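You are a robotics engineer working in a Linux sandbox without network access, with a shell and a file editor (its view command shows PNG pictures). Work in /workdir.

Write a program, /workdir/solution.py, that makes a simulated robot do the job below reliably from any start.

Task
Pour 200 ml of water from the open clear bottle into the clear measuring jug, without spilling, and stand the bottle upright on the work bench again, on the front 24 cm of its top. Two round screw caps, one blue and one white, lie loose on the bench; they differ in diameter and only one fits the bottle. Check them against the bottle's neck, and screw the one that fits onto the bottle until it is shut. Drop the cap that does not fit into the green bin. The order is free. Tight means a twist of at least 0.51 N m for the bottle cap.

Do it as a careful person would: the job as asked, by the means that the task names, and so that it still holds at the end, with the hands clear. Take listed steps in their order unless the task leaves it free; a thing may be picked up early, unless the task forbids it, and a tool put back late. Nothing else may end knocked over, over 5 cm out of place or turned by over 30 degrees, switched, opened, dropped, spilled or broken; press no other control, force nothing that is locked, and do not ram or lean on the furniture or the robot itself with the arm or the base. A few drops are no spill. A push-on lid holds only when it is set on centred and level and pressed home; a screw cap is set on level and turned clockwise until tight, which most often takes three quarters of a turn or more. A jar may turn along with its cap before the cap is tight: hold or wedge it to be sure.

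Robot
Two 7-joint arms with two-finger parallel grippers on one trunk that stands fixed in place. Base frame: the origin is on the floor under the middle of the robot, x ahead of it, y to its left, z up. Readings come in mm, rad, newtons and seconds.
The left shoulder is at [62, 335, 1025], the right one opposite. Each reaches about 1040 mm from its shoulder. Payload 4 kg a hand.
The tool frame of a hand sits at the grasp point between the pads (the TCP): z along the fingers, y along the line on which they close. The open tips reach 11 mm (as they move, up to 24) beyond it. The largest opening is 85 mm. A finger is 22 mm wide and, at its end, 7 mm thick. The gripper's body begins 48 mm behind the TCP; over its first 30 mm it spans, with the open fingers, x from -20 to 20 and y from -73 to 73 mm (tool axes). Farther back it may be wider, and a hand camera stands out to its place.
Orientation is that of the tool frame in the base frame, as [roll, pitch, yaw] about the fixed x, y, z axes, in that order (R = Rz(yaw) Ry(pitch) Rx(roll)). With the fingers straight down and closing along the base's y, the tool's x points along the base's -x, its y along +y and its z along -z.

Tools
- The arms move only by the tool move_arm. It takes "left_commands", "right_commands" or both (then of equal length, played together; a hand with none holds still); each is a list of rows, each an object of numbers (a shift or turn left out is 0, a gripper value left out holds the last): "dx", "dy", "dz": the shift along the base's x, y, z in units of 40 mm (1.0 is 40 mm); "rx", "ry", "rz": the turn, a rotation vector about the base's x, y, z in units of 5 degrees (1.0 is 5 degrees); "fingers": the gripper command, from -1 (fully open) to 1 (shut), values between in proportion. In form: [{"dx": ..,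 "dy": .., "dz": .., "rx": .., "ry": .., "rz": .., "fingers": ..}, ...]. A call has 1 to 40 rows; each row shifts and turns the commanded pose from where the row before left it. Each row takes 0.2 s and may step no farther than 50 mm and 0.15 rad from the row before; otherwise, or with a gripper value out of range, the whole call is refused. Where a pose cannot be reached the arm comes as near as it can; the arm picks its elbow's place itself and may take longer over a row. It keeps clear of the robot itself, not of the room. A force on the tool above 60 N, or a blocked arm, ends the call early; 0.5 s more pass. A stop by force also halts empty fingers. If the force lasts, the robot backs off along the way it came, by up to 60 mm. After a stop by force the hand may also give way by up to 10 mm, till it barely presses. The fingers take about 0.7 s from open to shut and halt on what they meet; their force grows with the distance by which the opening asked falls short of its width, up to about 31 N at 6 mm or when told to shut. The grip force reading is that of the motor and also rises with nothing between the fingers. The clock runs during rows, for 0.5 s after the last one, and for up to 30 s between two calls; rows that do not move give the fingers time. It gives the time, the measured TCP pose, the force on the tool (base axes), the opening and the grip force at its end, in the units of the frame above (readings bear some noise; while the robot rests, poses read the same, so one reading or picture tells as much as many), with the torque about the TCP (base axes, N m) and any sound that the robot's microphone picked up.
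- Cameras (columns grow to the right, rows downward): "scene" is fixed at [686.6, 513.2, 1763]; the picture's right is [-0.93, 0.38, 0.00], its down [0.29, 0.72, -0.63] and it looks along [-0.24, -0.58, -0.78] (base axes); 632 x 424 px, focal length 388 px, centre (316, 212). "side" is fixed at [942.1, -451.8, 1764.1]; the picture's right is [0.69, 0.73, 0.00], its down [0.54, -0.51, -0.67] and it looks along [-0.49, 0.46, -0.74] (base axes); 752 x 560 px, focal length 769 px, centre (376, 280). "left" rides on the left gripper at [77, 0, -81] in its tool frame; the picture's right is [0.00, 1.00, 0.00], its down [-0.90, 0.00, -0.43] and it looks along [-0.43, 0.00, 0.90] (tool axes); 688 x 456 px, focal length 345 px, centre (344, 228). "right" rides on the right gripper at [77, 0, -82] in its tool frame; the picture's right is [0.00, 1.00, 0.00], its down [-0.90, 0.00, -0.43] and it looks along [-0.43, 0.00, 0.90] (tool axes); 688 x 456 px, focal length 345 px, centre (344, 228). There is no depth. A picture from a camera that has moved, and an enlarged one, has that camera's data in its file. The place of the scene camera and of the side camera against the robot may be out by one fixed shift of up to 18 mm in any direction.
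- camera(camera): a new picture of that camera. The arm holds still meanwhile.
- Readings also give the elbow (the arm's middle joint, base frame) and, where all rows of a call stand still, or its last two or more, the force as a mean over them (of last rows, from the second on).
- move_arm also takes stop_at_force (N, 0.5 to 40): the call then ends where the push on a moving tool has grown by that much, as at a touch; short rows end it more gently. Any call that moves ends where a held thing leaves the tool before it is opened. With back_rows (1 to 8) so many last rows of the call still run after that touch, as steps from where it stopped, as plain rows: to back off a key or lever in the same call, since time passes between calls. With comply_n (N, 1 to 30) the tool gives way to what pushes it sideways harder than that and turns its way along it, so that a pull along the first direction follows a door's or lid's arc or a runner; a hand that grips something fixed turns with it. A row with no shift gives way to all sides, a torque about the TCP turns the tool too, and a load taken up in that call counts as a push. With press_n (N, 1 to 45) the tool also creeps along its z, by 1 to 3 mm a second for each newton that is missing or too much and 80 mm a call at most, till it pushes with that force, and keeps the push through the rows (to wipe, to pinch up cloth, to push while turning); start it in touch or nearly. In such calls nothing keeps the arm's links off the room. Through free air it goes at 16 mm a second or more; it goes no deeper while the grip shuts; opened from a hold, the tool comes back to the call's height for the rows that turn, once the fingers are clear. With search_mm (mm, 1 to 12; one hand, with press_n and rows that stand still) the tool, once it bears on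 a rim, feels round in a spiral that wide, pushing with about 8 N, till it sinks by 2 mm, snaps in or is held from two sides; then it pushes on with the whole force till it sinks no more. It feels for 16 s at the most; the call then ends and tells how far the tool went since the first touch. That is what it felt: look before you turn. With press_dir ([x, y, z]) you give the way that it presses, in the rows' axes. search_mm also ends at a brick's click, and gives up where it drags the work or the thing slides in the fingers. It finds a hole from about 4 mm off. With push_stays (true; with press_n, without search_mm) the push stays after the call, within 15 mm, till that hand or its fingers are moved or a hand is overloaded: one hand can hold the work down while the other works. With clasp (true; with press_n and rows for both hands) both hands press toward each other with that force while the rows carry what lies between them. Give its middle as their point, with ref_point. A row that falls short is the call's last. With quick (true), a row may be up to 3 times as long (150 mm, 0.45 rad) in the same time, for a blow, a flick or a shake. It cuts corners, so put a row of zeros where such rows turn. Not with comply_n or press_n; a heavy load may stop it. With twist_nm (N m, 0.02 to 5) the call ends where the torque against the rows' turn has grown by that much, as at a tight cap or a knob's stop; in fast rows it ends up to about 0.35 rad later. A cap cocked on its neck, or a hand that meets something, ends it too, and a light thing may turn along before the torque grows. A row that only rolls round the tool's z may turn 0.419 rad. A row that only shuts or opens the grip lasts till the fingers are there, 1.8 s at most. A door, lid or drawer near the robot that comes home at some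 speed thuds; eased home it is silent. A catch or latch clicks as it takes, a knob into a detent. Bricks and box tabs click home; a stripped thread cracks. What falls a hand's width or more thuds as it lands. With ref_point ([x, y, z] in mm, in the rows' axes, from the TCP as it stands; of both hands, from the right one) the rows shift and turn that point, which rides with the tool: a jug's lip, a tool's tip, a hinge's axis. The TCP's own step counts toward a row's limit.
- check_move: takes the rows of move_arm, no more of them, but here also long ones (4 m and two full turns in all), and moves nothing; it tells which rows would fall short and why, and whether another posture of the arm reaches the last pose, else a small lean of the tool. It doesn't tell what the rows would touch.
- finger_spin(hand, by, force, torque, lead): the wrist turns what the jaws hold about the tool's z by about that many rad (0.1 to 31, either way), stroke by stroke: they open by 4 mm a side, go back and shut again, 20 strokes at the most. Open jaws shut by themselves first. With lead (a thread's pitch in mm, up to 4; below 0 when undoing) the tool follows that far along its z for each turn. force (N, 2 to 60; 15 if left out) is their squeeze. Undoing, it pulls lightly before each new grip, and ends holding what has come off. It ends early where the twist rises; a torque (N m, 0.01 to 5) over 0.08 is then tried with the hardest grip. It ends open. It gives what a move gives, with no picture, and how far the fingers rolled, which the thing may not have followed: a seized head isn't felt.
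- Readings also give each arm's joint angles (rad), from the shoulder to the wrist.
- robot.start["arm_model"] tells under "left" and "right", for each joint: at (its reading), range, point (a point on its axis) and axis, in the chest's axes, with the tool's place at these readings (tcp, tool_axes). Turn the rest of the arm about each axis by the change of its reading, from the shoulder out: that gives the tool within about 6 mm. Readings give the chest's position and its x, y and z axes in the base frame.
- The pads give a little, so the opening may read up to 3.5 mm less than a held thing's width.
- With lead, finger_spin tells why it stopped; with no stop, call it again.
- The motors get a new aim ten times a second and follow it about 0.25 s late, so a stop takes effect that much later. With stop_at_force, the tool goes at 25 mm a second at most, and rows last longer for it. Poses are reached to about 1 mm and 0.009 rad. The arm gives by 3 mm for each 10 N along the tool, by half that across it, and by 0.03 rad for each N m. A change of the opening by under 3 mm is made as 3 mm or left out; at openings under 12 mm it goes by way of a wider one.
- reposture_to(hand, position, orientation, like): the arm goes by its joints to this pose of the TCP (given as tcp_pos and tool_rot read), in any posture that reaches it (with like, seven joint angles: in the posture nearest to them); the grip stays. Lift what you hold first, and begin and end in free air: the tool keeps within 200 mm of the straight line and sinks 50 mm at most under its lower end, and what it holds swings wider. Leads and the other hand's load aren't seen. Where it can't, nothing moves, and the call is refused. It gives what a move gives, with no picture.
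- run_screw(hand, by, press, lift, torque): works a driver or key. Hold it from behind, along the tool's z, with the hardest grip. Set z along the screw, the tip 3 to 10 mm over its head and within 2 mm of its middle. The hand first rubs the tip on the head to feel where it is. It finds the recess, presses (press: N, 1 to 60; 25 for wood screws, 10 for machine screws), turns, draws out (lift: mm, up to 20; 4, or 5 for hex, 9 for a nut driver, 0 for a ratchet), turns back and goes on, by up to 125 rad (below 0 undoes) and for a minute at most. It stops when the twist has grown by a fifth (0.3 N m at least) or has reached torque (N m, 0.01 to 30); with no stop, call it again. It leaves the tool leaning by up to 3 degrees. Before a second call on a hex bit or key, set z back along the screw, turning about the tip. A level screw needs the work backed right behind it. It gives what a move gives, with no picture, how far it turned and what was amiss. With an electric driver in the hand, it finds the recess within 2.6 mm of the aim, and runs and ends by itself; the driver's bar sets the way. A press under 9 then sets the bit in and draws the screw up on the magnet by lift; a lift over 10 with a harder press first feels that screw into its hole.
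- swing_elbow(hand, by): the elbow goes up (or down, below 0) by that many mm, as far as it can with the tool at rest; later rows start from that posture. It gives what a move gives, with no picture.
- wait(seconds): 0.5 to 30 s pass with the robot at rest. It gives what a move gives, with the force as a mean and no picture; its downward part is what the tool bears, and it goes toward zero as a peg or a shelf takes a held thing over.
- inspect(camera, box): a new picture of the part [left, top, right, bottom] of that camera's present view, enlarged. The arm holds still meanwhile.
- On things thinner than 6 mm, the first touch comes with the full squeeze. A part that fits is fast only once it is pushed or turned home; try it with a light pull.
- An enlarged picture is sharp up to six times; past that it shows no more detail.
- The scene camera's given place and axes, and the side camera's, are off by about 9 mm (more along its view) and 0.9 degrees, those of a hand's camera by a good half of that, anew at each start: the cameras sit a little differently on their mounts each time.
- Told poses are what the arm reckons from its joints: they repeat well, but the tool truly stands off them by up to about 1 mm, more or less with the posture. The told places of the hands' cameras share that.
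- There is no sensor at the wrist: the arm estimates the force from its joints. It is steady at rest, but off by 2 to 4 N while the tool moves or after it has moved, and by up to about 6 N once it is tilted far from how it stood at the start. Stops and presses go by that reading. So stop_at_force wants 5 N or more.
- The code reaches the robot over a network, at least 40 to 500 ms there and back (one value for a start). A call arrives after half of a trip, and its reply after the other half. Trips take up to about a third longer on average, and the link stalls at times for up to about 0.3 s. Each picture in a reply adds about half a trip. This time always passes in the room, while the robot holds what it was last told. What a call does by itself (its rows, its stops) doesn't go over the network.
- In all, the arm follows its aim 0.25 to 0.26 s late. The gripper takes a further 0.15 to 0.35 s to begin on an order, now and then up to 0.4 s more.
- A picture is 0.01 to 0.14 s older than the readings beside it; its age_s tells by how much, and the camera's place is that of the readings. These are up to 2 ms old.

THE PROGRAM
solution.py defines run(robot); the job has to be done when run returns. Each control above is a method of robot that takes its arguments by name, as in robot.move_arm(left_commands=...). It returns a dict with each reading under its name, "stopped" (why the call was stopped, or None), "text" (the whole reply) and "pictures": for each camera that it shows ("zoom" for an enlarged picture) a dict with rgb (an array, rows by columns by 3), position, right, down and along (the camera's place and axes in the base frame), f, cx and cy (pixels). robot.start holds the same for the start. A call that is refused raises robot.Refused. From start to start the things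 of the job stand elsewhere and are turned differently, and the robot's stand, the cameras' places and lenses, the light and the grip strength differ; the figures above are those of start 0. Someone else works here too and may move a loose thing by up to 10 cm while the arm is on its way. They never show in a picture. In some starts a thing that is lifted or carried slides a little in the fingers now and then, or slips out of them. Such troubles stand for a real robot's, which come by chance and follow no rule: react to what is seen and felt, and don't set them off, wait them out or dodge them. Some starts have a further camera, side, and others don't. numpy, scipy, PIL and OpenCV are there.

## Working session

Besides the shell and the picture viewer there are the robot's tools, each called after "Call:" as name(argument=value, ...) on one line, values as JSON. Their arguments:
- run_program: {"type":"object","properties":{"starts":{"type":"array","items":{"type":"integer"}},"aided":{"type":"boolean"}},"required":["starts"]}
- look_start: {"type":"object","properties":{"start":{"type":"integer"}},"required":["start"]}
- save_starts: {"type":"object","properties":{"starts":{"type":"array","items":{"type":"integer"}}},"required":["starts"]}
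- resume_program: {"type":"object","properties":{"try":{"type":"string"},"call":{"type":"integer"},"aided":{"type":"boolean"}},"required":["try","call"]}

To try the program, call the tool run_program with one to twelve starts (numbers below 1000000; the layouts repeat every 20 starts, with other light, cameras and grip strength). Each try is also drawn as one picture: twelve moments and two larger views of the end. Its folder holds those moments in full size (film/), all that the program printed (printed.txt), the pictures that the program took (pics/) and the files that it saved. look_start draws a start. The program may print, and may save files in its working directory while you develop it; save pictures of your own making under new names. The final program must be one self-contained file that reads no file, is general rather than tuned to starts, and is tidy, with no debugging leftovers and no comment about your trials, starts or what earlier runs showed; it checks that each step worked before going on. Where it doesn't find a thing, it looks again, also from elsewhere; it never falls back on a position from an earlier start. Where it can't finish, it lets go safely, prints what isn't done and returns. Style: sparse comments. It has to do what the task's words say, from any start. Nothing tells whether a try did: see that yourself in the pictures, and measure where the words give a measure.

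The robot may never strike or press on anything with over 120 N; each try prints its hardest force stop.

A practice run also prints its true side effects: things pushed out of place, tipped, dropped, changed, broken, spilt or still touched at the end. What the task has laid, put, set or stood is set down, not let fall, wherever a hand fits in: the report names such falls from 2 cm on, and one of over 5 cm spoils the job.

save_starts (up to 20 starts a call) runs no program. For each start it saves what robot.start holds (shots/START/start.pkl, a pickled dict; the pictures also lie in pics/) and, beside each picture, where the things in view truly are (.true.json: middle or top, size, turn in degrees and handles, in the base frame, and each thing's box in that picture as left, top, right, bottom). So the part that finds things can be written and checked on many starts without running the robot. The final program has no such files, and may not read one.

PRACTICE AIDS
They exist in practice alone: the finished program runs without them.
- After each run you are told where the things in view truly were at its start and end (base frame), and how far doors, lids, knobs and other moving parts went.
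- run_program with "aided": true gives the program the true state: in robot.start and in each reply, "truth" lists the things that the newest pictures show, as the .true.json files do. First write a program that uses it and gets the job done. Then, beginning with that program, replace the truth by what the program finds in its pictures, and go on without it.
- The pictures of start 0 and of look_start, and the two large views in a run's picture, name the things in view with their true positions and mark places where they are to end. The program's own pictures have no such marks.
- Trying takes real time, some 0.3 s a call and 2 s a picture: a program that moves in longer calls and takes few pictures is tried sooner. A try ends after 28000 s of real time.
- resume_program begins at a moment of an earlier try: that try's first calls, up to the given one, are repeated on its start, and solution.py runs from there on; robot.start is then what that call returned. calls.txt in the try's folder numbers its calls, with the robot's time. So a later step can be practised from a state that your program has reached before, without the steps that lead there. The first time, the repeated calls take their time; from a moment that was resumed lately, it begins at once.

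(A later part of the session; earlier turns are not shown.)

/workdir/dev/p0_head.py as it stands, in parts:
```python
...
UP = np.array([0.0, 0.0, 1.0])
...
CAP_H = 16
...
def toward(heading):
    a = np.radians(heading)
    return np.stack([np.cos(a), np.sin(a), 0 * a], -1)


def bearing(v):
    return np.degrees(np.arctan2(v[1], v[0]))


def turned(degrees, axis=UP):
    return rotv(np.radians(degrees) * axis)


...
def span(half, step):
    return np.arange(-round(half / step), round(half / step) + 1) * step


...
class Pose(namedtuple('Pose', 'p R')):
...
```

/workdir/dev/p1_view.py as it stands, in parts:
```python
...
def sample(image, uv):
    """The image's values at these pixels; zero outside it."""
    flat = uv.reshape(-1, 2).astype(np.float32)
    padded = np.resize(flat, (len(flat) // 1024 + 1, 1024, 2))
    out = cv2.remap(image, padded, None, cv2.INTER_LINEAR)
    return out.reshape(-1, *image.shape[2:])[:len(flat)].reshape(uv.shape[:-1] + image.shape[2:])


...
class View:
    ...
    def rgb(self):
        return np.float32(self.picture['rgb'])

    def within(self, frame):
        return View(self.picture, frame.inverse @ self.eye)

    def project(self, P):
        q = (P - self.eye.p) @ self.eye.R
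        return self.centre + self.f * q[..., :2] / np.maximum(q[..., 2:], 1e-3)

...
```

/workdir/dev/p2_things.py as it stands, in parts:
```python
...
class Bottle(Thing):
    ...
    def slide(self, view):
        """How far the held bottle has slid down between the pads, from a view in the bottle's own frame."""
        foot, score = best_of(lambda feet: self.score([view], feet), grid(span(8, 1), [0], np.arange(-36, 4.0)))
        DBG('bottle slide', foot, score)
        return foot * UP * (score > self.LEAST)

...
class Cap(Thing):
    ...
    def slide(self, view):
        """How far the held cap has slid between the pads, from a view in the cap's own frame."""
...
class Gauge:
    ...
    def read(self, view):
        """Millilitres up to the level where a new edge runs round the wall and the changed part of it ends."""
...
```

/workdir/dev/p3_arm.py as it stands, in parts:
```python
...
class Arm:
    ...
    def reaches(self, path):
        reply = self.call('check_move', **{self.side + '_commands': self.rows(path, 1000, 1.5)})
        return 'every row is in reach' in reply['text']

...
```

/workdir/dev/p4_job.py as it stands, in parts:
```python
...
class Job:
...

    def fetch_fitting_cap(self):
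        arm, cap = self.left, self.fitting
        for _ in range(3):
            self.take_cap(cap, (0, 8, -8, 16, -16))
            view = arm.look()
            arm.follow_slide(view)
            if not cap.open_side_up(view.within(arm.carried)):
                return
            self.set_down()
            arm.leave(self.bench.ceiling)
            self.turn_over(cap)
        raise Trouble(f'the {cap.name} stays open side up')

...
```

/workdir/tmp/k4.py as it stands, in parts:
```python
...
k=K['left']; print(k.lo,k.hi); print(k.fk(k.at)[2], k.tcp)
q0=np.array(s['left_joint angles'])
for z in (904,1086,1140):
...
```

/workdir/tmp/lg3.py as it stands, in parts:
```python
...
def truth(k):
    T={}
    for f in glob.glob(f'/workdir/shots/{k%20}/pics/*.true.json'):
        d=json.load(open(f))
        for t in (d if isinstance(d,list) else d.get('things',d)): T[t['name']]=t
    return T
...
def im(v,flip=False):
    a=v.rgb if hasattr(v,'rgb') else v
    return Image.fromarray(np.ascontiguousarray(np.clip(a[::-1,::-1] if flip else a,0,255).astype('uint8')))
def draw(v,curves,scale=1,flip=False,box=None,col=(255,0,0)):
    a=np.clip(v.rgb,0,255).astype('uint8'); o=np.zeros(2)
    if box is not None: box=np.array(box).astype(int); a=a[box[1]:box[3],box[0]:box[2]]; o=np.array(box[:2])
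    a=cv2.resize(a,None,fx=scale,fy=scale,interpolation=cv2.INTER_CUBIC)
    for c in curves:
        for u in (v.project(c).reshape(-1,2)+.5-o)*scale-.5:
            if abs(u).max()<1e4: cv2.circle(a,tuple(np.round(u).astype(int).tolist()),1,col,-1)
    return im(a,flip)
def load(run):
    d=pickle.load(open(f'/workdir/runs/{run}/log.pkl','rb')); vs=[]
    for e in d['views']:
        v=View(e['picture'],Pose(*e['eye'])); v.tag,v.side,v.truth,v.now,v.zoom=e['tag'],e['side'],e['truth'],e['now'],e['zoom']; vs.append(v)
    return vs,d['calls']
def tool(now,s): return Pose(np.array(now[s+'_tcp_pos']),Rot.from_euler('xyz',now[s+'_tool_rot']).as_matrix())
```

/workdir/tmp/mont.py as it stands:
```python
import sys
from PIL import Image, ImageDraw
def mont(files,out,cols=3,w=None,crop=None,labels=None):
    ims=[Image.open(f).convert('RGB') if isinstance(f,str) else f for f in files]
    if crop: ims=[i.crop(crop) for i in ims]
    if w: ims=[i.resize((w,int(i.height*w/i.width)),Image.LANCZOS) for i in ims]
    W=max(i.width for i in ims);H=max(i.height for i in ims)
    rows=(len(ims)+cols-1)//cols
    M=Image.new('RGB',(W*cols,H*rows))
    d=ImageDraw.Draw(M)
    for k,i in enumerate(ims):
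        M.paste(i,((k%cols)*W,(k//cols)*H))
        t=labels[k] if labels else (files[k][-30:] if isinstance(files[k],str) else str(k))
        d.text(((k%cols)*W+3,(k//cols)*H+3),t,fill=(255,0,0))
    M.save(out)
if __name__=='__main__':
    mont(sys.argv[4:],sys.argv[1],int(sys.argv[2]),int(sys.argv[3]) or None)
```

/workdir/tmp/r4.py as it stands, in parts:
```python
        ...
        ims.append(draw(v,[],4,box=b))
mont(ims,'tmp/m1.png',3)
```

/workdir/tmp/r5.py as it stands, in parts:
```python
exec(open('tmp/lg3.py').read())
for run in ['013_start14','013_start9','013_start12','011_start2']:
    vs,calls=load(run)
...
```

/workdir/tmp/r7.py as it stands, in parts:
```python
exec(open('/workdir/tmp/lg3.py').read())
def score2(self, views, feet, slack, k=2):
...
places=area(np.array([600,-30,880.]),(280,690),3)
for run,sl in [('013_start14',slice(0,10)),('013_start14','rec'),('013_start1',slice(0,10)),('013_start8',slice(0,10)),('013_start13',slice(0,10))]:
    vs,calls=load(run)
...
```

Call:
run_program(starts=[15,16,17,13], aided=true)

```text
start 15: the program ran to its end; ended at 729 s after 400 calls; force stops 0; side effects: none; picture: runs/014_start15/film.png
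truly, at the start (base frame, mm): water bottle middle [571.0, -32.0, 979.0], turned 180.0 degrees; measuring jug middle [577.0, -226.0, 952.0], turned 119.0 degrees; bench front edge top [500.0, -50.0, 880.0], turned 180.0 degrees; canister cap middle [480.0, -30.0, 888.0], turned 180.0 degrees; passed bin middle [654.0, 204.0, 910.0], turned -159.0 degrees; bottle cap middle [480.0, 170.0, 888.0], turned 180.0 degrees; green start button middle [695.0, -160.0, 961.0], slid to -0.0 (shut 0.0, open 4.0)
truly, at the end (base frame, mm): water bottle middle [488.0, 342.0, 979.0], turned 156.0 degrees; measuring jug middle [577.0, -226.0, 952.0], turned 119.0 degrees; bench front edge top [500.0, -50.0, 880.0], turned 180.0 degrees; canister cap middle [646.0, 210.0, 892.0], turned 13.0 degrees; passed bin middle [654.0, 204.0, 910.0], turned -159.0 degrees; bottle cap middle [488.0, 342.0, 1073.0], turned -94.0 degrees; tester power switch middle [697.0, -340.0, 966.0], turned to 0.0 degrees (shut 0.0, open 90.0); green start button middle [695.0, -160.0, 961.0], slid to -0.0 (shut 0.0, open 4.0); rework bin middle [730.0, 385.0, 910.0], turned 180.0 degrees
truly, parts that move: green start button slides from 0 (shut) to 4 (open) mm: -0 at the start, -0 to -0 on the way, -0 at the end; yellow read button slides from 0 (shut) to 4 (open) mm: -0 at the start, -0 to -0 on the way, -0 at the end; tester power switch turns from 0 (shut) to 90 (open) degrees: 0 at the start, 0 to 0 on the way, 0 at the end; tester lid turns from 0 (shut) to 100 (open) degrees: 100 at the start, 100 to 100 on the way, 100 at the end; test probes slides from 0 (shut) to 3 (open) mm: -0 at the start, -0 to -0 on the way, -0 at the end
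The collar of the neck is 41 mm wide: the blue cap (41 mm) fits, the white cap (48 mm) does not.
Trouble: the white cap has slipped out of the hand.
Trouble: the jug is not seen where it was.
Poured 200 ml.
Trouble: the left hand has no clear way.
The job is done.

start 16: the program ran to its end; ended at 1753 s after 1097 calls; force stops 0; side effects: none; picture: runs/014_start16/film.png
truly, at the start (base frame, mm): water bottle middle [566.0, -26.0, 979.0], turned 22.0 degrees; measuring jug middle [566.0, -296.0, 952.0], turned -159.0 degrees; bench front edge top [500.0, -100.0, 880.0], turned 180.0 degrees; canister cap middle [480.0, -80.0, 888.0], turned 180.0 degrees; passed bin middle [786.0, 170.0, 910.0], turned 177.0 degrees; bottle cap middle [480.0, 120.0, 888.0], turned 180.0 degrees
truly, at the end (base frame, mm): water bottle middle [549.0, 218.0, 979.0], turned 13.0 degrees; measuring jug middle [566.0, -296.0, 952.0], turned -159.0 degrees; bench front edge top [500.0, -100.0, 880.0], turned 180.0 degrees; canister cap middle [482.0, 372.0, 888.0], turned 8.0 degrees; passed bin middle [786.0, 170.0, 910.0], turned 177.0 degrees; bottle cap middle [549.0, 218.0, 1073.0], turned 160.0 degrees; tester power switch middle [697.0, -390.0, 966.0], turned to 0.0 degrees (shut 0.0, open 90.0); green start button middle [695.0, -210.0, 961.0], slid to -0.0 (shut 0.0, open 4.0); rework bin middle [730.0, 335.0, 910.0], turned 180.0 degrees
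truly, parts that move: yellow read button slides from 0 (shut) to 4 (open) mm: -0 at the start, -0 to -0 on the way, -0 at the end; green start button slides from 0 (shut) to 4 (open) mm: -0 at the start, -0 to -0 on the way, -0 at the end; tester power switch turns from 0 (shut) to 90 (open) degrees: 0 at the start, 0 to 0 on the way, 0 at the end; tester lid turns from 0 (shut) to 100 (open) degrees: 100 at the start, 100 to 100 on the way, 100 at the end; test probes slides from 0 (shut) to 3 (open) mm: -0 at the start, -0 to -0 on the way, -0 at the end
The collar of the neck is 42 mm wide: the blue cap (41 mm) fits, the white cap (48 mm) does not.
Poured 200 ml.
Trouble: the left hand has no clear way.
Trouble: the bottle is not seen where it was.
Trouble: the left hand has no clear way.
Trouble: the left hand has no clear way.
Trouble: the left hand has no clear way.
Not done: putting the other cap into the bin.

start 17: the program ran to its end; ended at 3187 s after 1630 calls; force stops 0; side effects: none; picture: runs/014_start17/film.png
truly, at the start (base frame, mm): water bottle middle [546.0, -45.0, 979.0], turned -94.0 degrees; measuring jug middle [562.0, -341.0, 952.0], turned -13.0 degrees; bench front edge top [500.0, -150.0, 880.0], turned 180.0 degrees; canister cap middle [480.0, -130.0, 888.0], turned 180.0 degrees; passed bin middle [633.0, 107.0, 910.0], turned 21.0 degrees; bottle cap middle [480.0, 70.0, 888.0], turned 180.0 degrees
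truly, at the end (base frame, mm): water bottle middle [545.0, 375.0, 979.0], turned -102.0 degrees; measuring jug middle [562.0, -341.0, 952.0], turned -13.0 degrees; bench front edge top [500.0, -150.0, 880.0], turned 180.0 degrees; canister cap middle [633.0, 106.0, 892.0], turned -37.0 degrees; passed bin middle [633.0, 107.0, 910.0], turned 21.0 degrees; tester power switch middle [697.0, -440.0, 966.0], turned to 0.0 degrees (shut 0.0, open 90.0); bottle cap middle [456.0, 159.0, 888.0], turned 0.0 degrees; green start button middle [695.0, -260.0, 961.0], slid to -0.0 (shut 0.0, open 4.0)
truly, parts that move: yellow read button slides from 0 (shut) to 4 (open) mm: -0 at the start, -0 to -0 on the way, -0 at the end; green start button slides from 0 (shut) to 4 (open) mm: -0 at the start, -0 to -0 on the way, -0 at the end; tester power switch turns from 0 (shut) to 90 (open) degrees: 0 at the start, 0 to 0 on the way, 0 at the end; tester lid turns from 0 (shut) to 100 (open) degrees: 100 at the start, 100 to 100 on the way, 100 at the end
The collar of the neck is 42 mm wide: the blue cap (41 mm) fits, the white cap (47 mm) does not.
Poured 200 ml.
Trouble: the blue cap stays open side up.
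Trouble: the blue cap stays open side up.
Trouble: the blue cap stays open side up.
Trouble: the blue cap stays open side up.
Trouble: the blue cap stays open side up.
Not done: shutting the bottle.

start 13: the program ran to its end; ended at 805 s after 595 calls; force stops 0; side effects: water bottle/cap tipped; water bottle/cap is still touched; picture: runs/014_start13/film.png
truly, at the start (base frame, mm): water bottle middle [536.0, 73.0, 979.0], turned -93.0 degrees; measuring jug middle [518.0, -191.0, 952.0], turned 25.0 degrees; bench front edge top [450.0, -50.0, 880.0], turned 180.0 degrees; canister cap middle [430.0, -30.0, 888.0], turned 180.0 degrees; passed bin middle [680.0, 250.0, 910.0], turned 180.0 degrees; bottle cap middle [430.0, 170.0, 888.0], turned 180.0 degrees; green start button middle [645.0, -160.0, 961.0], slid to -0.0 (shut 0.0, open 4.0); tester power switch middle [647.0, -340.0, 966.0], turned to 0.0 degrees (shut 0.0, open 90.0)
truly, at the end (base frame, mm): water bottle middle [498.0, 240.0, 979.0], turned -103.0 degrees; measuring jug middle [487.0, -111.0, 952.0], turned 27.0 degrees; bench front edge top [450.0, -50.0, 880.0], turned 180.0 degrees; canister cap middle [437.0, 340.0, 888.0], turned 67.0 degrees; passed bin middle [680.0, 250.0, 910.0], turned 180.0 degrees; bottle cap middle [407.0, 394.0, 1181.0], turned -81.0 degrees; tester power switch middle [647.0, -340.0, 966.0], turned to 0.0 degrees (shut 0.0, open 90.0); green start button middle [645.0, -160.0, 961.0], slid to -0.0 (shut 0.0, open 4.0); rework bin middle [680.0, 385.0, 910.0], turned 180.0 degrees; test probes middle [792.0, -247.0, 960.0], slid to -0.0 (shut 0.0, open 3.0); circuit board middle [667.0, -599.0, 918.0], turned 179.0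 degrees
truly, parts that move: green start button slides from 0 (shut) to 4 (open) mm: -0 at the start, -0 to -0 on the way, -0 at the end; tester power switch turns from 0 (shut) to 90 (open) degrees: 0 at the start, 0 to 0 on the way, 0 at the end; yellow read button slides from 0 (shut) to 4 (open) mm: -0 at the start, -0 to -0 on the way, -0 at the end; tester lid turns from 0 (shut) to 100 (open) degrees: 100 at the start, 100 to 100 on the way, 100 at the end; test probes slides from 0 (shut) to 3 (open) mm: -0 at the start, -0 to -0 on the way, -0 at the end
The collar of the neck is 42 mm wide: the blue cap (41 mm) fits, the white cap (48 mm) does not.
Trouble: the jug is not seen where it was.
Poured 200 ml.
Trouble: the left hand has no clear way.
Trouble: the left hand has no clear way.
Trouble: the left hand has no clear way.
Trouble: the left hand has no clear way.
Trouble: the left hand has no clear way.
Trouble: the left hand has no clear way.
Trouble: the left hand has no clear way.
Trouble: the left hand has no clear way.
Trouble: the left hand has no clear way.
Trouble: the left hand has no clear way.
Trouble: the left hand has no clear way.
Trouble: the left hand has no clear way.
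Trouble: the left hand has no clear way.
Trouble: the left hand has no clear way.
Trouble: the left hand has no clear way.
Trouble: the left hand has no clear way.
Trouble: the left hand has no clear way.
Trouble: the left hand has no clear way.
Not done: standing the bottle on the front of the bench; shutting the bottle; putting the other cap into the bin.
```

```bash
cd /workdir; for k in 15 16 17 13; do echo "== $k"; grep -E "slide|flipped|open side|TROUBLE|MISSED|touch|stopped|in bin|refused" runs/014_start$k/notes.txt | cut -c1-260 | head -36; done
```

```text
== 15
108.5 #63 stopped attempt/pour/set_down stopped in row 2 (left hand): the held thing left the tool; the commanded pose is now the measured one
108.5 #63 TROUBLE pour the white cap has slipped out of the hand
242.0 #145 bottle slide [-1.  0.  0.] 0.40752825
250.0 #150 bottle slide [-6.  0.  1.] 0.4220601
251.7 #152 MISSED attempt/pour/pour/confirm jug 1.0 0.26 err [2.5 5.8] view 33
251.7 #152 TROUBLE pour the jug is not seen where it was
351.5 #214 bottle slide [-1.  0. -1.] 0.38602635
365.0 #223 bottle slide [-6.  0.  1.] 0.3692406
381.6 #227 touch [487.6 339.4 882.7]
427.8 #250 TROUBLE shut_bottle the left hand has no clear way
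564.1 #326 open side [-0.13, -0.06, 0.01, 0.02, 0.0, -0.02, 0.01, 0.04, 0.04, 0.06]
725.1 #398 in bin 0.95 [-9.1  7.1  0. ]
== 16
113.0 #62 touch [486.7 300.5 880.5]
164.6 #89 touch [485.7 300.9 880.8]
205.8 #103 touch [486.2 298.8 883. ]
213.1 #109 flipped white cap [485.9 299.4 880.5] {'name': 'canister cap', 'centre': [486.0, 299.0, 888.0], 'size': [48.0, 48.0, 16.0], 'yaw': -42.0, 'tilt': 180, 'foot_top_z': [880.0, 896.0]}
256.2 #131 touch [488.1 140.3 880.7]
308.0 #158 touch [486.4 140.5 881. ]
349.7 #172 touch [486.6 139.8 880.9]
357.2 #178 flipped blue cap [486.6 139.7 880.5] {'name': 'bottle cap', 'centre': [486.0, 139.0, 888.0], 'size': [42.0, 42.0, 16.0], 'yaw': -2.0, 'tilt': 180, 'foot_top_z': [880.0, 896.0]}
493.2 #265 bottle slide [0. 0. 0.] 0.3426385
501.7 #270 bottle slide [ 8.  0. -1.] 0.37000498
515.2 #279 bottle slide [0. 0. 1.] 0.36491886
531.1 #283 touch [547.8 219.5 880.1]
609.6 #320 open side [0.84, 0.69, 0.53, 0.41, 0.17, 0.19, 0.31, 0.34, 0.24, 0.09]
627.5 #324 touch [456.6  99.  878.5]
684.2 #351 touch [485.9 378.6 880.5]
728.3 #365 touch [487.  380.4 880.4]
761.9 #387 open side [-0.09, -0.1, -0.11, -0.11, -0.06, -0.05, -0.11, -0.14, -0.09, -0.08]
806.8 #409 felt [  2.4   2.  189. ] stopped in row 3 (left hand): it sank and bears again, or is held from two sides; the commanded pose is now the measured one .0, 1024.9]
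stopped in row 3 (left hand): it sank and bears again, or is held from two sides; the commanded pose is now the measured one
898.4 #445 TROUBLE bin_spare_cap the left hand has no clear way
917.9 #456 touch [487.3 381.1 880.6]
1084.2 #587 MISSED attempt/bin_spare_cap/take_cap/approach bottle 0.88 0.0 err [0.2 0.5] view 105
1084.2 #587 TROUBLE bin_spare_cap the bottle is not seen where it was
1259.6 #728 TROUBLE bin_spare_cap the left hand has no clear way
1279.3 #739 touch [486.8 380.7 880.3]
1461.2 #882 TROUBLE bin_spare_cap the left hand has no clear way
1480.7 #893 touch [487.5 380.2 880.7]
1583.5 #963 TROUBLE bin_spare_cap the left hand has no clear way
1603.2 #974 touch [486.  379.1 880.3]
== 17
110.0 #62 touch [487.8 280.  881.3]
159.8 #89 touch [486.7 280.9 881.1]
200.9 #103 touch [486.3 279.1 879.1]
208.0 #109 flipped white cap [486.5 279.1 881.1] {'name': 'canister cap', 'centre': [486.0, 279.0, 888.0], 'size': [48.0, 48.0, 16.0], 'yaw': -83.0, 'tilt': 180, 'foot_top_z': [880.0, 896.0]}
249.3 #131 touch [458.2 160.3 881.3]
301.3 #158 touch [457.  159.9 880.8]
342.6 #172 touch [457.6 161.  878.8]
349.9 #178 flipped blue cap [457.6 160.8 881.1] {'name': 'bottle cap', 'centre': [457.0, 159.0, 888.0], 'size': [42.0, 42.0, 16.0], 'yaw': 14.0, 'tilt': 180, 'foot_top_z': [880.0, 896.0]}
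477.4 #265 bottle slide [ 4.  0. -2.] 0.31169948
485.8 #270 bottle slide [4. 0. 0.] 0.35707247
498.2 #279 bottle slide [4. 0. 0.] 0.34388113
515.5 #283 touch [547.6 379.5 879.3]
583.8 #320 open side [0.76, 0.8, 0.75, 0.37, 0.38, 0.53, 0.56, 0.53, 0.52, 0.46]
598.3 #324 touch [457.  159.8 881.7]
650.4 #351 touch [456.2 159.5 880.7]
690.5 #365 touch [456.5 159.7 881.9]
722.3 #387 open side [0.29, 0.36, 0.43, 0.45, 0.35, 0.24, 0.21, 0.21, 0.23, 0.28]
737.0 #391 touch [456.6 160.5 880.9]
786.9 #418 touch [456.9 160.5 880.9]
827.5 #432 touch [456.1 159.5 882. ]
859.2 #454 open side [0.65, 0.73, 0.72, 0.34, 0.29, 0.44, 0.54, 0.46, 0.38, 0.38]
874.0 #458 touch [457.6 159.6 881.8]
923.8 #485 touch [455.5 160.1 881.1]
965.0 #499 touch [457.1 160.1 877.2]
971.2 #503 TROUBLE shut_bottle the blue cap stays open side up
1093.6 #579 open side [0.32, 0.35, 0.38, 0.43, 0.32, 0.18, 0.21, 0.22, 0.21, 0.24]
1108.2 #583 touch [457.2 160.4 880.9]
1158.2 #610 touch [456.5 160.6 881. ]
1198.7 #624 touch [456.9 159.8 879.7]
1231.8 #646 open side [0.82, 0.7, 0.59, 0.64, 0.62, 0.47, 0.42, 0.52, 0.56, 0.48]
1246.7 #650 touch [455.9 160.4 876.8]
1298.8 #677 touch [456.9 160.2 881.2]
1341.5 #691 touch [456.7 159.  879.7]
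1373.9 #713 open side [0.31, 0.39, 0.45, 0.44, 0.34, 0.26, 0.22, 0.23, 0.3, 0.34]
1388.8 #717 touch [457.5 160.6 881.1]
1438.6 #744 touch [457.8 159.9 881.1]
== 13
100.2 #62 touch [437.5 339.5 880.1]
148.9 #89 touch [437.4 339.7 880. ]
189.1 #103 touch [437.3 339.8 880.9]
195.8 #109 flipped white cap [437.3 339.8 880. ] {'name': 'canister cap', 'centre': [437.0, 340.0, 888.0], 'size': [48.0, 48.0, 16.0], 'yaw': 67.0, 'tilt': 180, 'foot_top_z': [880.0, 896.0]}
237.0 #131 touch [407.  180.5 879.8]
286.2 #158 touch [407.5 180.7 880.2]
326.4 #172 touch [407.3 180.3 883.1]
333.5 #178 flipped blue cap [407.3 180.  880. ] {'name': 'bottle cap', 'centre': [407.0, 180.0, 888.0], 'size': [42.0, 42.0, 16.0], 'yaw': 58.0, 'tilt': 180, 'foot_top_z': [880.0, 896.0]}
413.1 #241 MISSED attempt/pour/pour/face_jug/approach jug 1.0 0.05 err [ 32.9 -77.8] view 43
413.1 #241 TROUBLE pour the jug is not seen where it was
531.9 #322 bottle slide [ 2.  0. -1.] 0.71874285
539.8 #327 bottle slide [4. 0. 0.] 0.74015
551.9 #336 bottle slide [2. 0. 0.] 0.71623343
566.6 #340 touch [497.7 240.  878.7]
633.7 #377 open side [0.81, 0.71, 0.57, 0.52, 0.31, 0.16, 0.22, 0.31, 0.28, 0.14]
651.0 #381 touch [407.4  99.9 877.1]
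690.6 #408 TROUBLE shut_bottle the left hand has no clear way
697.2 #419 TROUBLE shut_bottle the left hand has no clear way
703.9 #430 TROUBLE shut_bottle the left hand has no clear way
710.6 #441 TROUBLE shut_bottle the left hand has no clear way
717.6 #452 TROUBLE shut_bottle the left hand has no clear way
724.4 #463 TROUBLE stand_bottle the left hand has no clear way
731.0 #474 TROUBLE stand_bottle the left hand has no clear way
737.9 #485 TROUBLE stand_bottle the left hand has no clear way
744.6 #496 TROUBLE stand_bottle the left hand has no clear way
751.3 #507 TROUBLE stand_bottle the left hand has no clear way
758.0 #518 TROUBLE bin_spare_cap the left hand has no clear way
764.6 #529 TROUBLE bin_spare_cap the left hand has no clear way
771.4 #540 TROUBLE bin_spare_cap the left hand has no clear way
778.1 #551 TROUBLE bin_spare_cap the left hand has no clear way
784.7 #562 TROUBLE bin_spare_cap the left hand has no clear way
791.4 #573 TROUBLE empty_hands the left hand has no clear way
798.1 #584 TROUBLE empty_hands the left hand has no clear way
804.8 #595 TROUBLE empty_hands the left hand has no clear way
```

```bash
cd /workdir && python3 - <<'E'
exec(open('/workdir/tmp/lg3.py').read())
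for run,a,b in (('014_start15',228,252),('014_start16',425,447),('014_start13',396,420)):
    vs,calls=load(run); print(run)
    for i in range(a,b):
        c=calls[i]; r=c[4]
        if c[0] in('wait','camera'): continue
        print(' ',i,c[0],c[1],c[2][8:],r.get('time_s'),r.get(c[1]+'_tcp_pos'),r.get(c[1]+'_joint angles',''),r['text'][:230].replace('\n',' | ') if c[0]=='check_move' else '')
ims=[];lab=[]
for run in ('014_start16','014_start17','014_start13','014_start15'):
    vs,calls=load(run)
    for v in [v for v in vs if v.tag.endswith('fetch_fitting_cap')][:3]:
        c=np.array(v.truth['bottle cap']['centre']); u=v.project(c); ims.append(draw(v,[],2,box=np.r_[u-90,u+90])); lab.append(f"{run} tilt {v.truth['bottle cap']['tilt']}")
mont(ims,'tmp/m1.png',4,labels=lab)
E
```

```text
014_start15
  228 move_arm left stand_bottle/set_down/let_go 383.9 [487.3, 339.5, 978.1] [-0.663, 0.831, 0.082, 1.808, 2.032, -1.674, -0.421] 
  229 move_arm left stand_bottle/set_down 385.5 [463.6, 425.7, 993.5] [-0.819, 0.859, 0.096, 1.639, 2.149, -1.822, -0.487] 
  232 move_arm right stand_bottle/withdraw 389.2 [486.4, -358.7, 1125.6] [0.382, 0.208, 1.216, 1.817, -1.004, 1.496, -1.216] 
  233 check_move right stand_bottle/withdraw None None  every row is in reach
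  234 move_arm right stand_bottle/withdraw 392.6 [410.6, -400.2, 1200.0] [0.627, 0.161, 1.038, 1.258, -0.14, 1.801, -0.675] 
  235 move_arm left stand_bottle/withdraw 394.5 [464.1, 425.4, 1141.1] [-0.988, 0.63, -0.185, 1.518, 2.147, -1.885, -0.881] 
  236 check_move left stand_bottle/withdraw None None  every row is in reach
  237 move_arm left stand_bottle/withdraw 396.2 [470.1, 349.1, 1199.6] [-0.909, 0.457, -0.222, 1.62, 2.037, -1.826, -0.995] 
  238 check_move right shut_bottle None None  every row is in reach
  239 move_arm right shut_bottle 397.4 [410.0, -400.3, 1199.9] [0.63, 0.152, 1.037, 1.265, -0.138, 1.794, -0.672] 
  240 reposture_to right shut_bottle 409.2 [469.9, -350.1, 1200.3] [-0.62, 0.443, 0.206, 1.634, 1.939, -1.983, -0.925] 
  241 move_arm right shut_bottle 410.1 [470.2, -349.9, 1199.7] [-0.646, 0.443, 0.169, 1.634, 1.948, -1.969, -0.929] 
  242 check_move left shut_bottle/fetch_fitting_cap/take_cap None None  every row is in reach
  243 move_arm left shut_bottle/fetch_fitting_cap/take_cap 411.3 [469.7, 350.8, 1199.6] [-0.913, 0.459, -0.22, 1.618, 2.037, -1.829, -0.991] 
  244 reposture_to left shut_bottle/fetch_fitting_cap/take_cap 424.4 [410.0, 399.9, 1200.4] [0.834, 0.258, 1.429, 1.264, -0.26, 1.834, -0.529] 
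  245 move_arm left shut_bottle/fetch_fitting_cap/take_cap 425.3 [410.1, 400.2, 1199.9] [0.845, 0.244, 1.431, 1.272, -0.257, 1.822, -0.525] 
  246 check_move left shut_bottle/fetch_fitting_cap/take_cap/approach/plan None None  every row is in reach
  247 move_arm left shut_bottle/fetch_fitting_cap/take_cap/approach/plan 426.6 [410.3, 400.1, 1199.8] [0.831, 0.258, 1.428, 1.264, -0.26, 1.834, -0.527] 
  248 check_move left shut_bottle/fetch_fitting_cap/take_cap/approach/plan None None  every row is in reach
  249 move_arm left shut_bottle/fetch_fitting_cap/take_cap/approach/plan 427.8 [409.6, 399.1, 1199.6] [0.852, 0.244, 1.435, 1.276, -0.257, 1.82, -0.536] 
  250 move_arm right recover/clear_hands 428.8 [470.2, -350.0, 1199.8] [-0.644, 0.443, 0.169, 1.632, 1.946, -1.969, -0.93] 
  251 move_arm right recover/clear_hands/withdraw 430.0 [470.2, -349.9, 1199.8] [-0.644, 0.443, 0.169, 1.632, 1.946, -1.969, -0.93] 
014_start16
  425 check_move left bin_spare_cap/take_cap/approach/plan None None  every row is in reach
  426 move_arm left bin_spare_cap/take_cap/approach 871.7 [486.5, 296.4, 1124.9] [2.508, -0.393, 2.105, 1.307, 0.333, 1.625, -1.831] 
  429 move_arm left bin_spare_cap/take_cap/approach 876.6 [486.3, 299.9, 1060.8] [2.487, -0.408, 2.131, 1.497, 0.351, 1.428, -1.848] 
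  432 move_arm left bin_spare_cap/take_cap/approach 881.5 [486.2, 298.9, 996.8] [2.505, -0.463, 2.168, 1.646, 0.396, 1.248, -1.894] 
  435 move_arm left bin_spare_cap/take_cap/approach 885.6 [486.4, 298.8, 950.8] [2.531, -0.518, 2.201, 1.735, 0.456, 1.127, -1.957] 
  438 move_arm left bin_spare_cap/take_cap/approach 889.8 [486.8, 299.1, 906.4] [2.58, -0.572, 2.265, 1.808, 0.52, 1.009, -2.0] 
  439 move_arm left bin_spare_cap/take_cap 891.9 [486.7, 299.1, 906.1] [2.58, -0.572, 2.265, 1.81, 0.52, 1.007, -2.002] 
  440 move_arm left bin_spare_cap/take_cap 894.8 [486.4, 296.0, 1128.8] [2.515, -0.386, 2.115, 1.297, 0.33, 1.634, -1.824] 
  441 check_move left bin_spare_cap/approach/plan None None  every row is in reach
  442 move_arm left bin_spare_cap/approach/plan 897.3 [409.0, 400.0, 1199.9] [1.901, -0.253, 1.791, 1.269, 0.253, 1.808, -1.094] 
  443 check_move left bin_spare_cap/approach/plan None None  every row is in reach
  444 move_arm left bin_spare_cap/approach/plan 898.4 [411.0, 400.1, 1199.6] [1.911, -0.26, 1.792, 1.265, 0.26, 1.81, -1.093] 
  445 move_arm right recover/clear_hands 899.3 [469.5, -350.6, 1200.5] [-0.754, 0.445, 0.01, 1.623, 1.983, -1.916, -0.955] 
  446 move_arm right recover/clear_hands/withdraw 900.5 [469.5, -350.6, 1200.5] [-0.754, 0.445, 0.01, 1.623, 1.983, -1.916, -0.955] 
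014_start13
  398 move_arm left shut_bottle/fetch_fitting_cap/turn_over/take_cap/approach 676.8 [362.2, 93.1, 932.6] [2.224, 0.731, 1.29, 2.361, 0.621, 0.302, -1.888] 
  401 move_arm left shut_bottle/fetch_fitting_cap/turn_over/take_cap/approach 682.5 [397.2, 100.1, 905.4] [1.876, 0.635, 0.901, 2.367, 1.351, 0.403, -2.621] 
  402 move_arm left shut_bottle/fetch_fitting_cap/turn_over/take_cap 684.0 [398.1, 99.8, 905.8] [1.874, 0.635, 0.902, 2.367, 1.356, 0.401, -2.625] 
  403 move_arm left shut_bottle/fetch_fitting_cap/turn_over/take_cap 686.9 [326.7, 84.1, 1128.1] [2.171, -0.007, 0.702, 1.993, 0.932, 1.386, -1.95] 
  404 check_move left shut_bottle/fetch_fitting_cap/turn_over/set_down/plan None None  every row is in reach
  405 move_arm left shut_bottle/fetch_fitting_cap/turn_over/set_down/plan 689.7 [410.5, 400.7, 1200.0] [1.939, -0.527, 1.354, 1.262, 0.552, 1.944, -1.443] 
  406 check_move left shut_bottle/fetch_fitting_cap/turn_over/set_down/plan None None  every row is in reach
  407 move_arm left shut_bottle/fetch_fitting_cap/turn_over/set_down/plan 690.6 [409.9, 399.8, 1200.4] [1.927, -0.504, 1.379, 1.265, 0.531, 1.93, -1.419] 
  408 move_arm right recover/clear_hands 691.4 [469.5, -349.9, 1200.0] [-0.661, 0.442, 0.143, 1.627, 1.958, -1.962, -0.932] 
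  409 move_arm right recover/clear_hands/withdraw 692.4 [469.5, -349.9, 1200.0] [-0.661, 0.442, 0.143, 1.627, 1.958, -1.962, -0.932] 
  410 check_move right recover/clear_hands/withdraw None None  every row is in reach
  411 move_arm right recover/clear_hands/withdraw 693.3 [470.1, -349.7, 1200.1] [-0.689, 0.442, 0.105, 1.63, 1.96, -1.944, -0.937] 
  412 move_arm left recover/clear_hands/withdraw 694.3 [410.0, 399.9, 1200.3] [1.927, -0.504, 1.379, 1.265, 0.531, 1.93, -1.419] 
  413 check_move left recover/clear_hands/withdraw None None  every row is in reach
  414 move_arm left recover/clear_hands/withdraw 695.2 [410.0, 399.9, 1200.3] [1.927, -0.504, 1.379, 1.265, 0.531, 1.93, -1.419] 
  415 check_move left recover/clear_hands/set_down/plan None None  every row is in reach
  416 move_arm left recover/clear_hands/set_down/plan 696.3 [409.8, 400.0, 1199.0] [1.92, -0.501, 1.374, 1.274, 0.534, 1.922, -1.419] 
  417 check_move left recover/clear_hands/set_down/plan None None  every row is in reach
  418 move_arm left recover/clear_hands/set_down/plan 697.2 [409.9, 399.6, 1200.5] [1.923, -0.501, 1.375, 1.269, 0.532, 1.927, -1.419] 
  419 move_arm right recover/clear_hands 698.0 [470.0, -349.8, 1200.0] [-0.689, 0.442, 0.105, 1.63, 1.96, -1.944, -0.937] 
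```

View /workdir/tmp/m1.png

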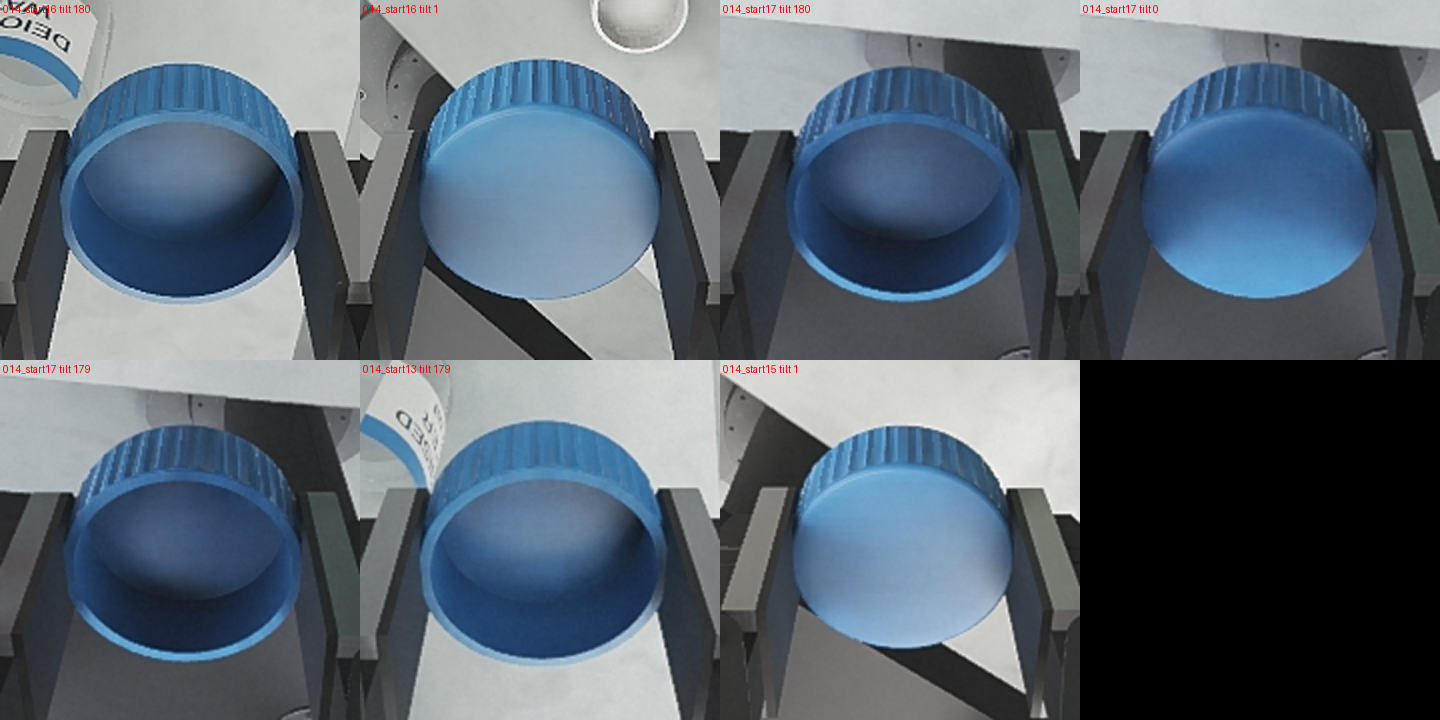

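```bash
cd /workdir && cat > tmp/r8.py <<'E'
exec(open('/workdir/tmp/lg3.py').read())
def DBG(*a): pass
for run in ('014_start16','014_start17','014_start13','014_start15','013_start14','013_start9','013_start4'):
    vs,calls=load(run)
    for v in [v for v in vs if v.tag.endswith('fetch_fitting_cap') or v.tag.endswith('seat_cap/watch_neck')][:6]:
        T=tool(v.now,'left'); cap=Cap('blue',0); cap.radii=(20.7,)
        fr=Pose(T.p-25.8*UP,turned(bearing(T.R[:,1])+90))
        fr=fr@Pose(cap.slide(v.within(fr)),np.eye(3)); w=v.within(fr)
        rs=20.7-np.arange(0,7,0.5)
        P=rs[:,None,None]*toward(180+span(60,4))+CAP_H*UP
        prof=np.log(sample(w.rgb.sum(2),w.project(P))+30).mean(1)
        print(run,v.truth['bottle cap']['tilt'],(prof-prof[-1]).round(2))
E
python3 tmp/r8.py; grep -n "surveyed" runs/014_start15/notes.txt | cut -c1-300; python3 - <<'E'
exec(open('/workdir/tmp/lg3.py').read())
vs,calls=load('014_start15')
print([ (v.now['time_s'],v.truth['canister cap']['centre'],v.truth['canister cap']['tilt']) for v in vs if 'recover' in v.tag][::5])
print([ (v.now['time_s'],v.truth['measuring jug']['centre']) for v in vs][::4])
v=vs[33]; mont([im(v,True),im(vs[24],True)],'tmp/m1.png',2); print(vs[24].tag,[ (i,v.tag) for i,v in enumerate(vs[:36]) if 'face' in v.tag])
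E
```

```text
014_start16 180 [ 1.03  0.85  0.01 -0.03  0.02  0.01  0.01  0.    0.    0.    0.01  0.    0.    0.  ]
014_start16 1 [-0.51 -0.24  0.02  0.01  0.01  0.01  0.01  0.    0.    0.    0.    0.    0.    0.  ]
014_start16 0 [-0.41 -0.01  0.07  0.05  0.05  0.04  0.03  0.02  0.02  0.01  0.01  0.01  0.    0.  ]
014_start17 180 [0.47 0.84 1.09 1.1  1.1  0.7  0.1  0.06 0.06 0.05 0.03 0.02 0.01 0.  ]
014_start17 0 [-0.58 -0.32  0.02  0.04  0.03  0.03  0.03  0.03  0.02  0.02  0.01  0.01  0.    0.  ]
014_start17 179 [1.12 0.73 0.18 0.12 0.13 0.12 0.1  0.09 0.08 0.06 0.05 0.03 0.02 0.  ]
014_start17 0 [-0.54 -0.16  0.06  0.04  0.04  0.03  0.03  0.03  0.02  0.02  0.02  0.01  0.    0.  ]
014_start17 179 [0.55 0.92 1.09 1.11 1.07 0.53 0.04 0.07 0.07 0.05 0.04 0.03 0.01 0.  ]
014_start17 0 [-0.52 -0.13  0.06  0.04  0.03  0.03  0.03  0.03  0.02  0.02  0.02  0.01  0.01  0.  ]
014_start13 179 [ 0.88  0.6   0.06 -0.02  0.01  0.   -0.    0.    0.    0.   -0.   -0.    0.    0.  ]
014_start15 1 [-0.35 -0.07  0.06  0.05  0.04  0.04  0.03  0.03  0.02  0.01  0.01  0.01  0.    0.  ]
014_start15 0 [-0.11 -0.04  0.03  0.04  0.03  0.03  0.02  0.02  0.01  0.01  0.01  0.01  0.    0.  ]
013_start14 0 [-0.29 -0.09  0.04  0.05  0.05  0.04  0.04  0.03  0.02  0.02  0.01  0.01  0.01  0.  ]
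013_start9 3 [0.   0.04 0.04 0.05 0.04 0.03 0.03 0.02 0.01 0.01 0.01 0.01 0.   0.  ]
013_start4 0 [-0.02 -0.    0.04  0.05  0.04  0.04  0.03  0.02  0.02  0.01  0.01  0.01  0.01  0.  ]
4:168.9 #114 surveyed [] [array([571.5, -31.7, 879.1]), array([ 583.9, -239.1,  879.1]), array([653.1, 204.8, 879.1]), array([480.6, 169.9, 879.1]), array([507.9, 238.7, 879.1])]
9:326.4 #201 surveyed [] [None, array([ 583.9, -239.4,  879.1]), array([660.3, 168.2, 879.1]), array([771.4,  34.1, 879.1]), array([481.7, 166.5, 879.1])]
15:502.1 #304 surveyed [] [array([487.5, 342.4, 879.1]), array([ 583.9, -238.9,  879.1]), array([653.6, 201.9, 879.1]), array([480.9, 169.9, 879.1]), array([508.1, 239.6, 879.1])]
[(119.3, [507.0, 239.0, 888.0], 180), (144.9, [507.0, 239.0, 888.0], 180), (269.4, [507.0, 239.0, 888.0], 180), (302.0, [507.0, 239.0, 888.0], 180), (435.9, [507.0, 239.0, 888.0], 180), (478.2, [507.0, 239.0, 888.0], 180)]
[(1.2, [577.0, -226.0, 952.0]), (19.3, [577.0, -226.0, 952.0]), (37.0, [577.0, -226.0, 952.0]), (84.8, [577.0, -226.0, 952.0]), (127.1, [577.0, -226.0, 952.0]), (144.9, [577.0, -226.0, 952.0]), (166.4, [577.0, -226.0, 952.0]), (221.8, [577.0, -226.0, 952.0]), (250.0, [577.0, -226.0, 952.0]), (281.8, [577.0, -226.0, 952.0]), (309.8, [577.0, -226.0, 952.0]), (332.7, [577.0, -226.0, 952.0]), (357.1, [577.0, -226.0, 952.0]), (443.7, [577.0, -226.0, 952.0]), (478.2, [577.0, -226.0, 952.0]), (499.7, [577.0, -226.0, 952.0]), (554.5, [577.0, -226.0, 952.0]), (583.9, [577.0, -226.0, 952.0]), (654.4, [577.0, -226.0, 952.0]), (688.3, [577.0, -226.0, 952.0]), (714.7, [577.0, -226.0, 952.0])]
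attempt/recover/survey/views_round [(25, 'attempt/pour/pour/face_jug/approach'), (26, 'attempt/pour/pour/face_jug/approach')]
```

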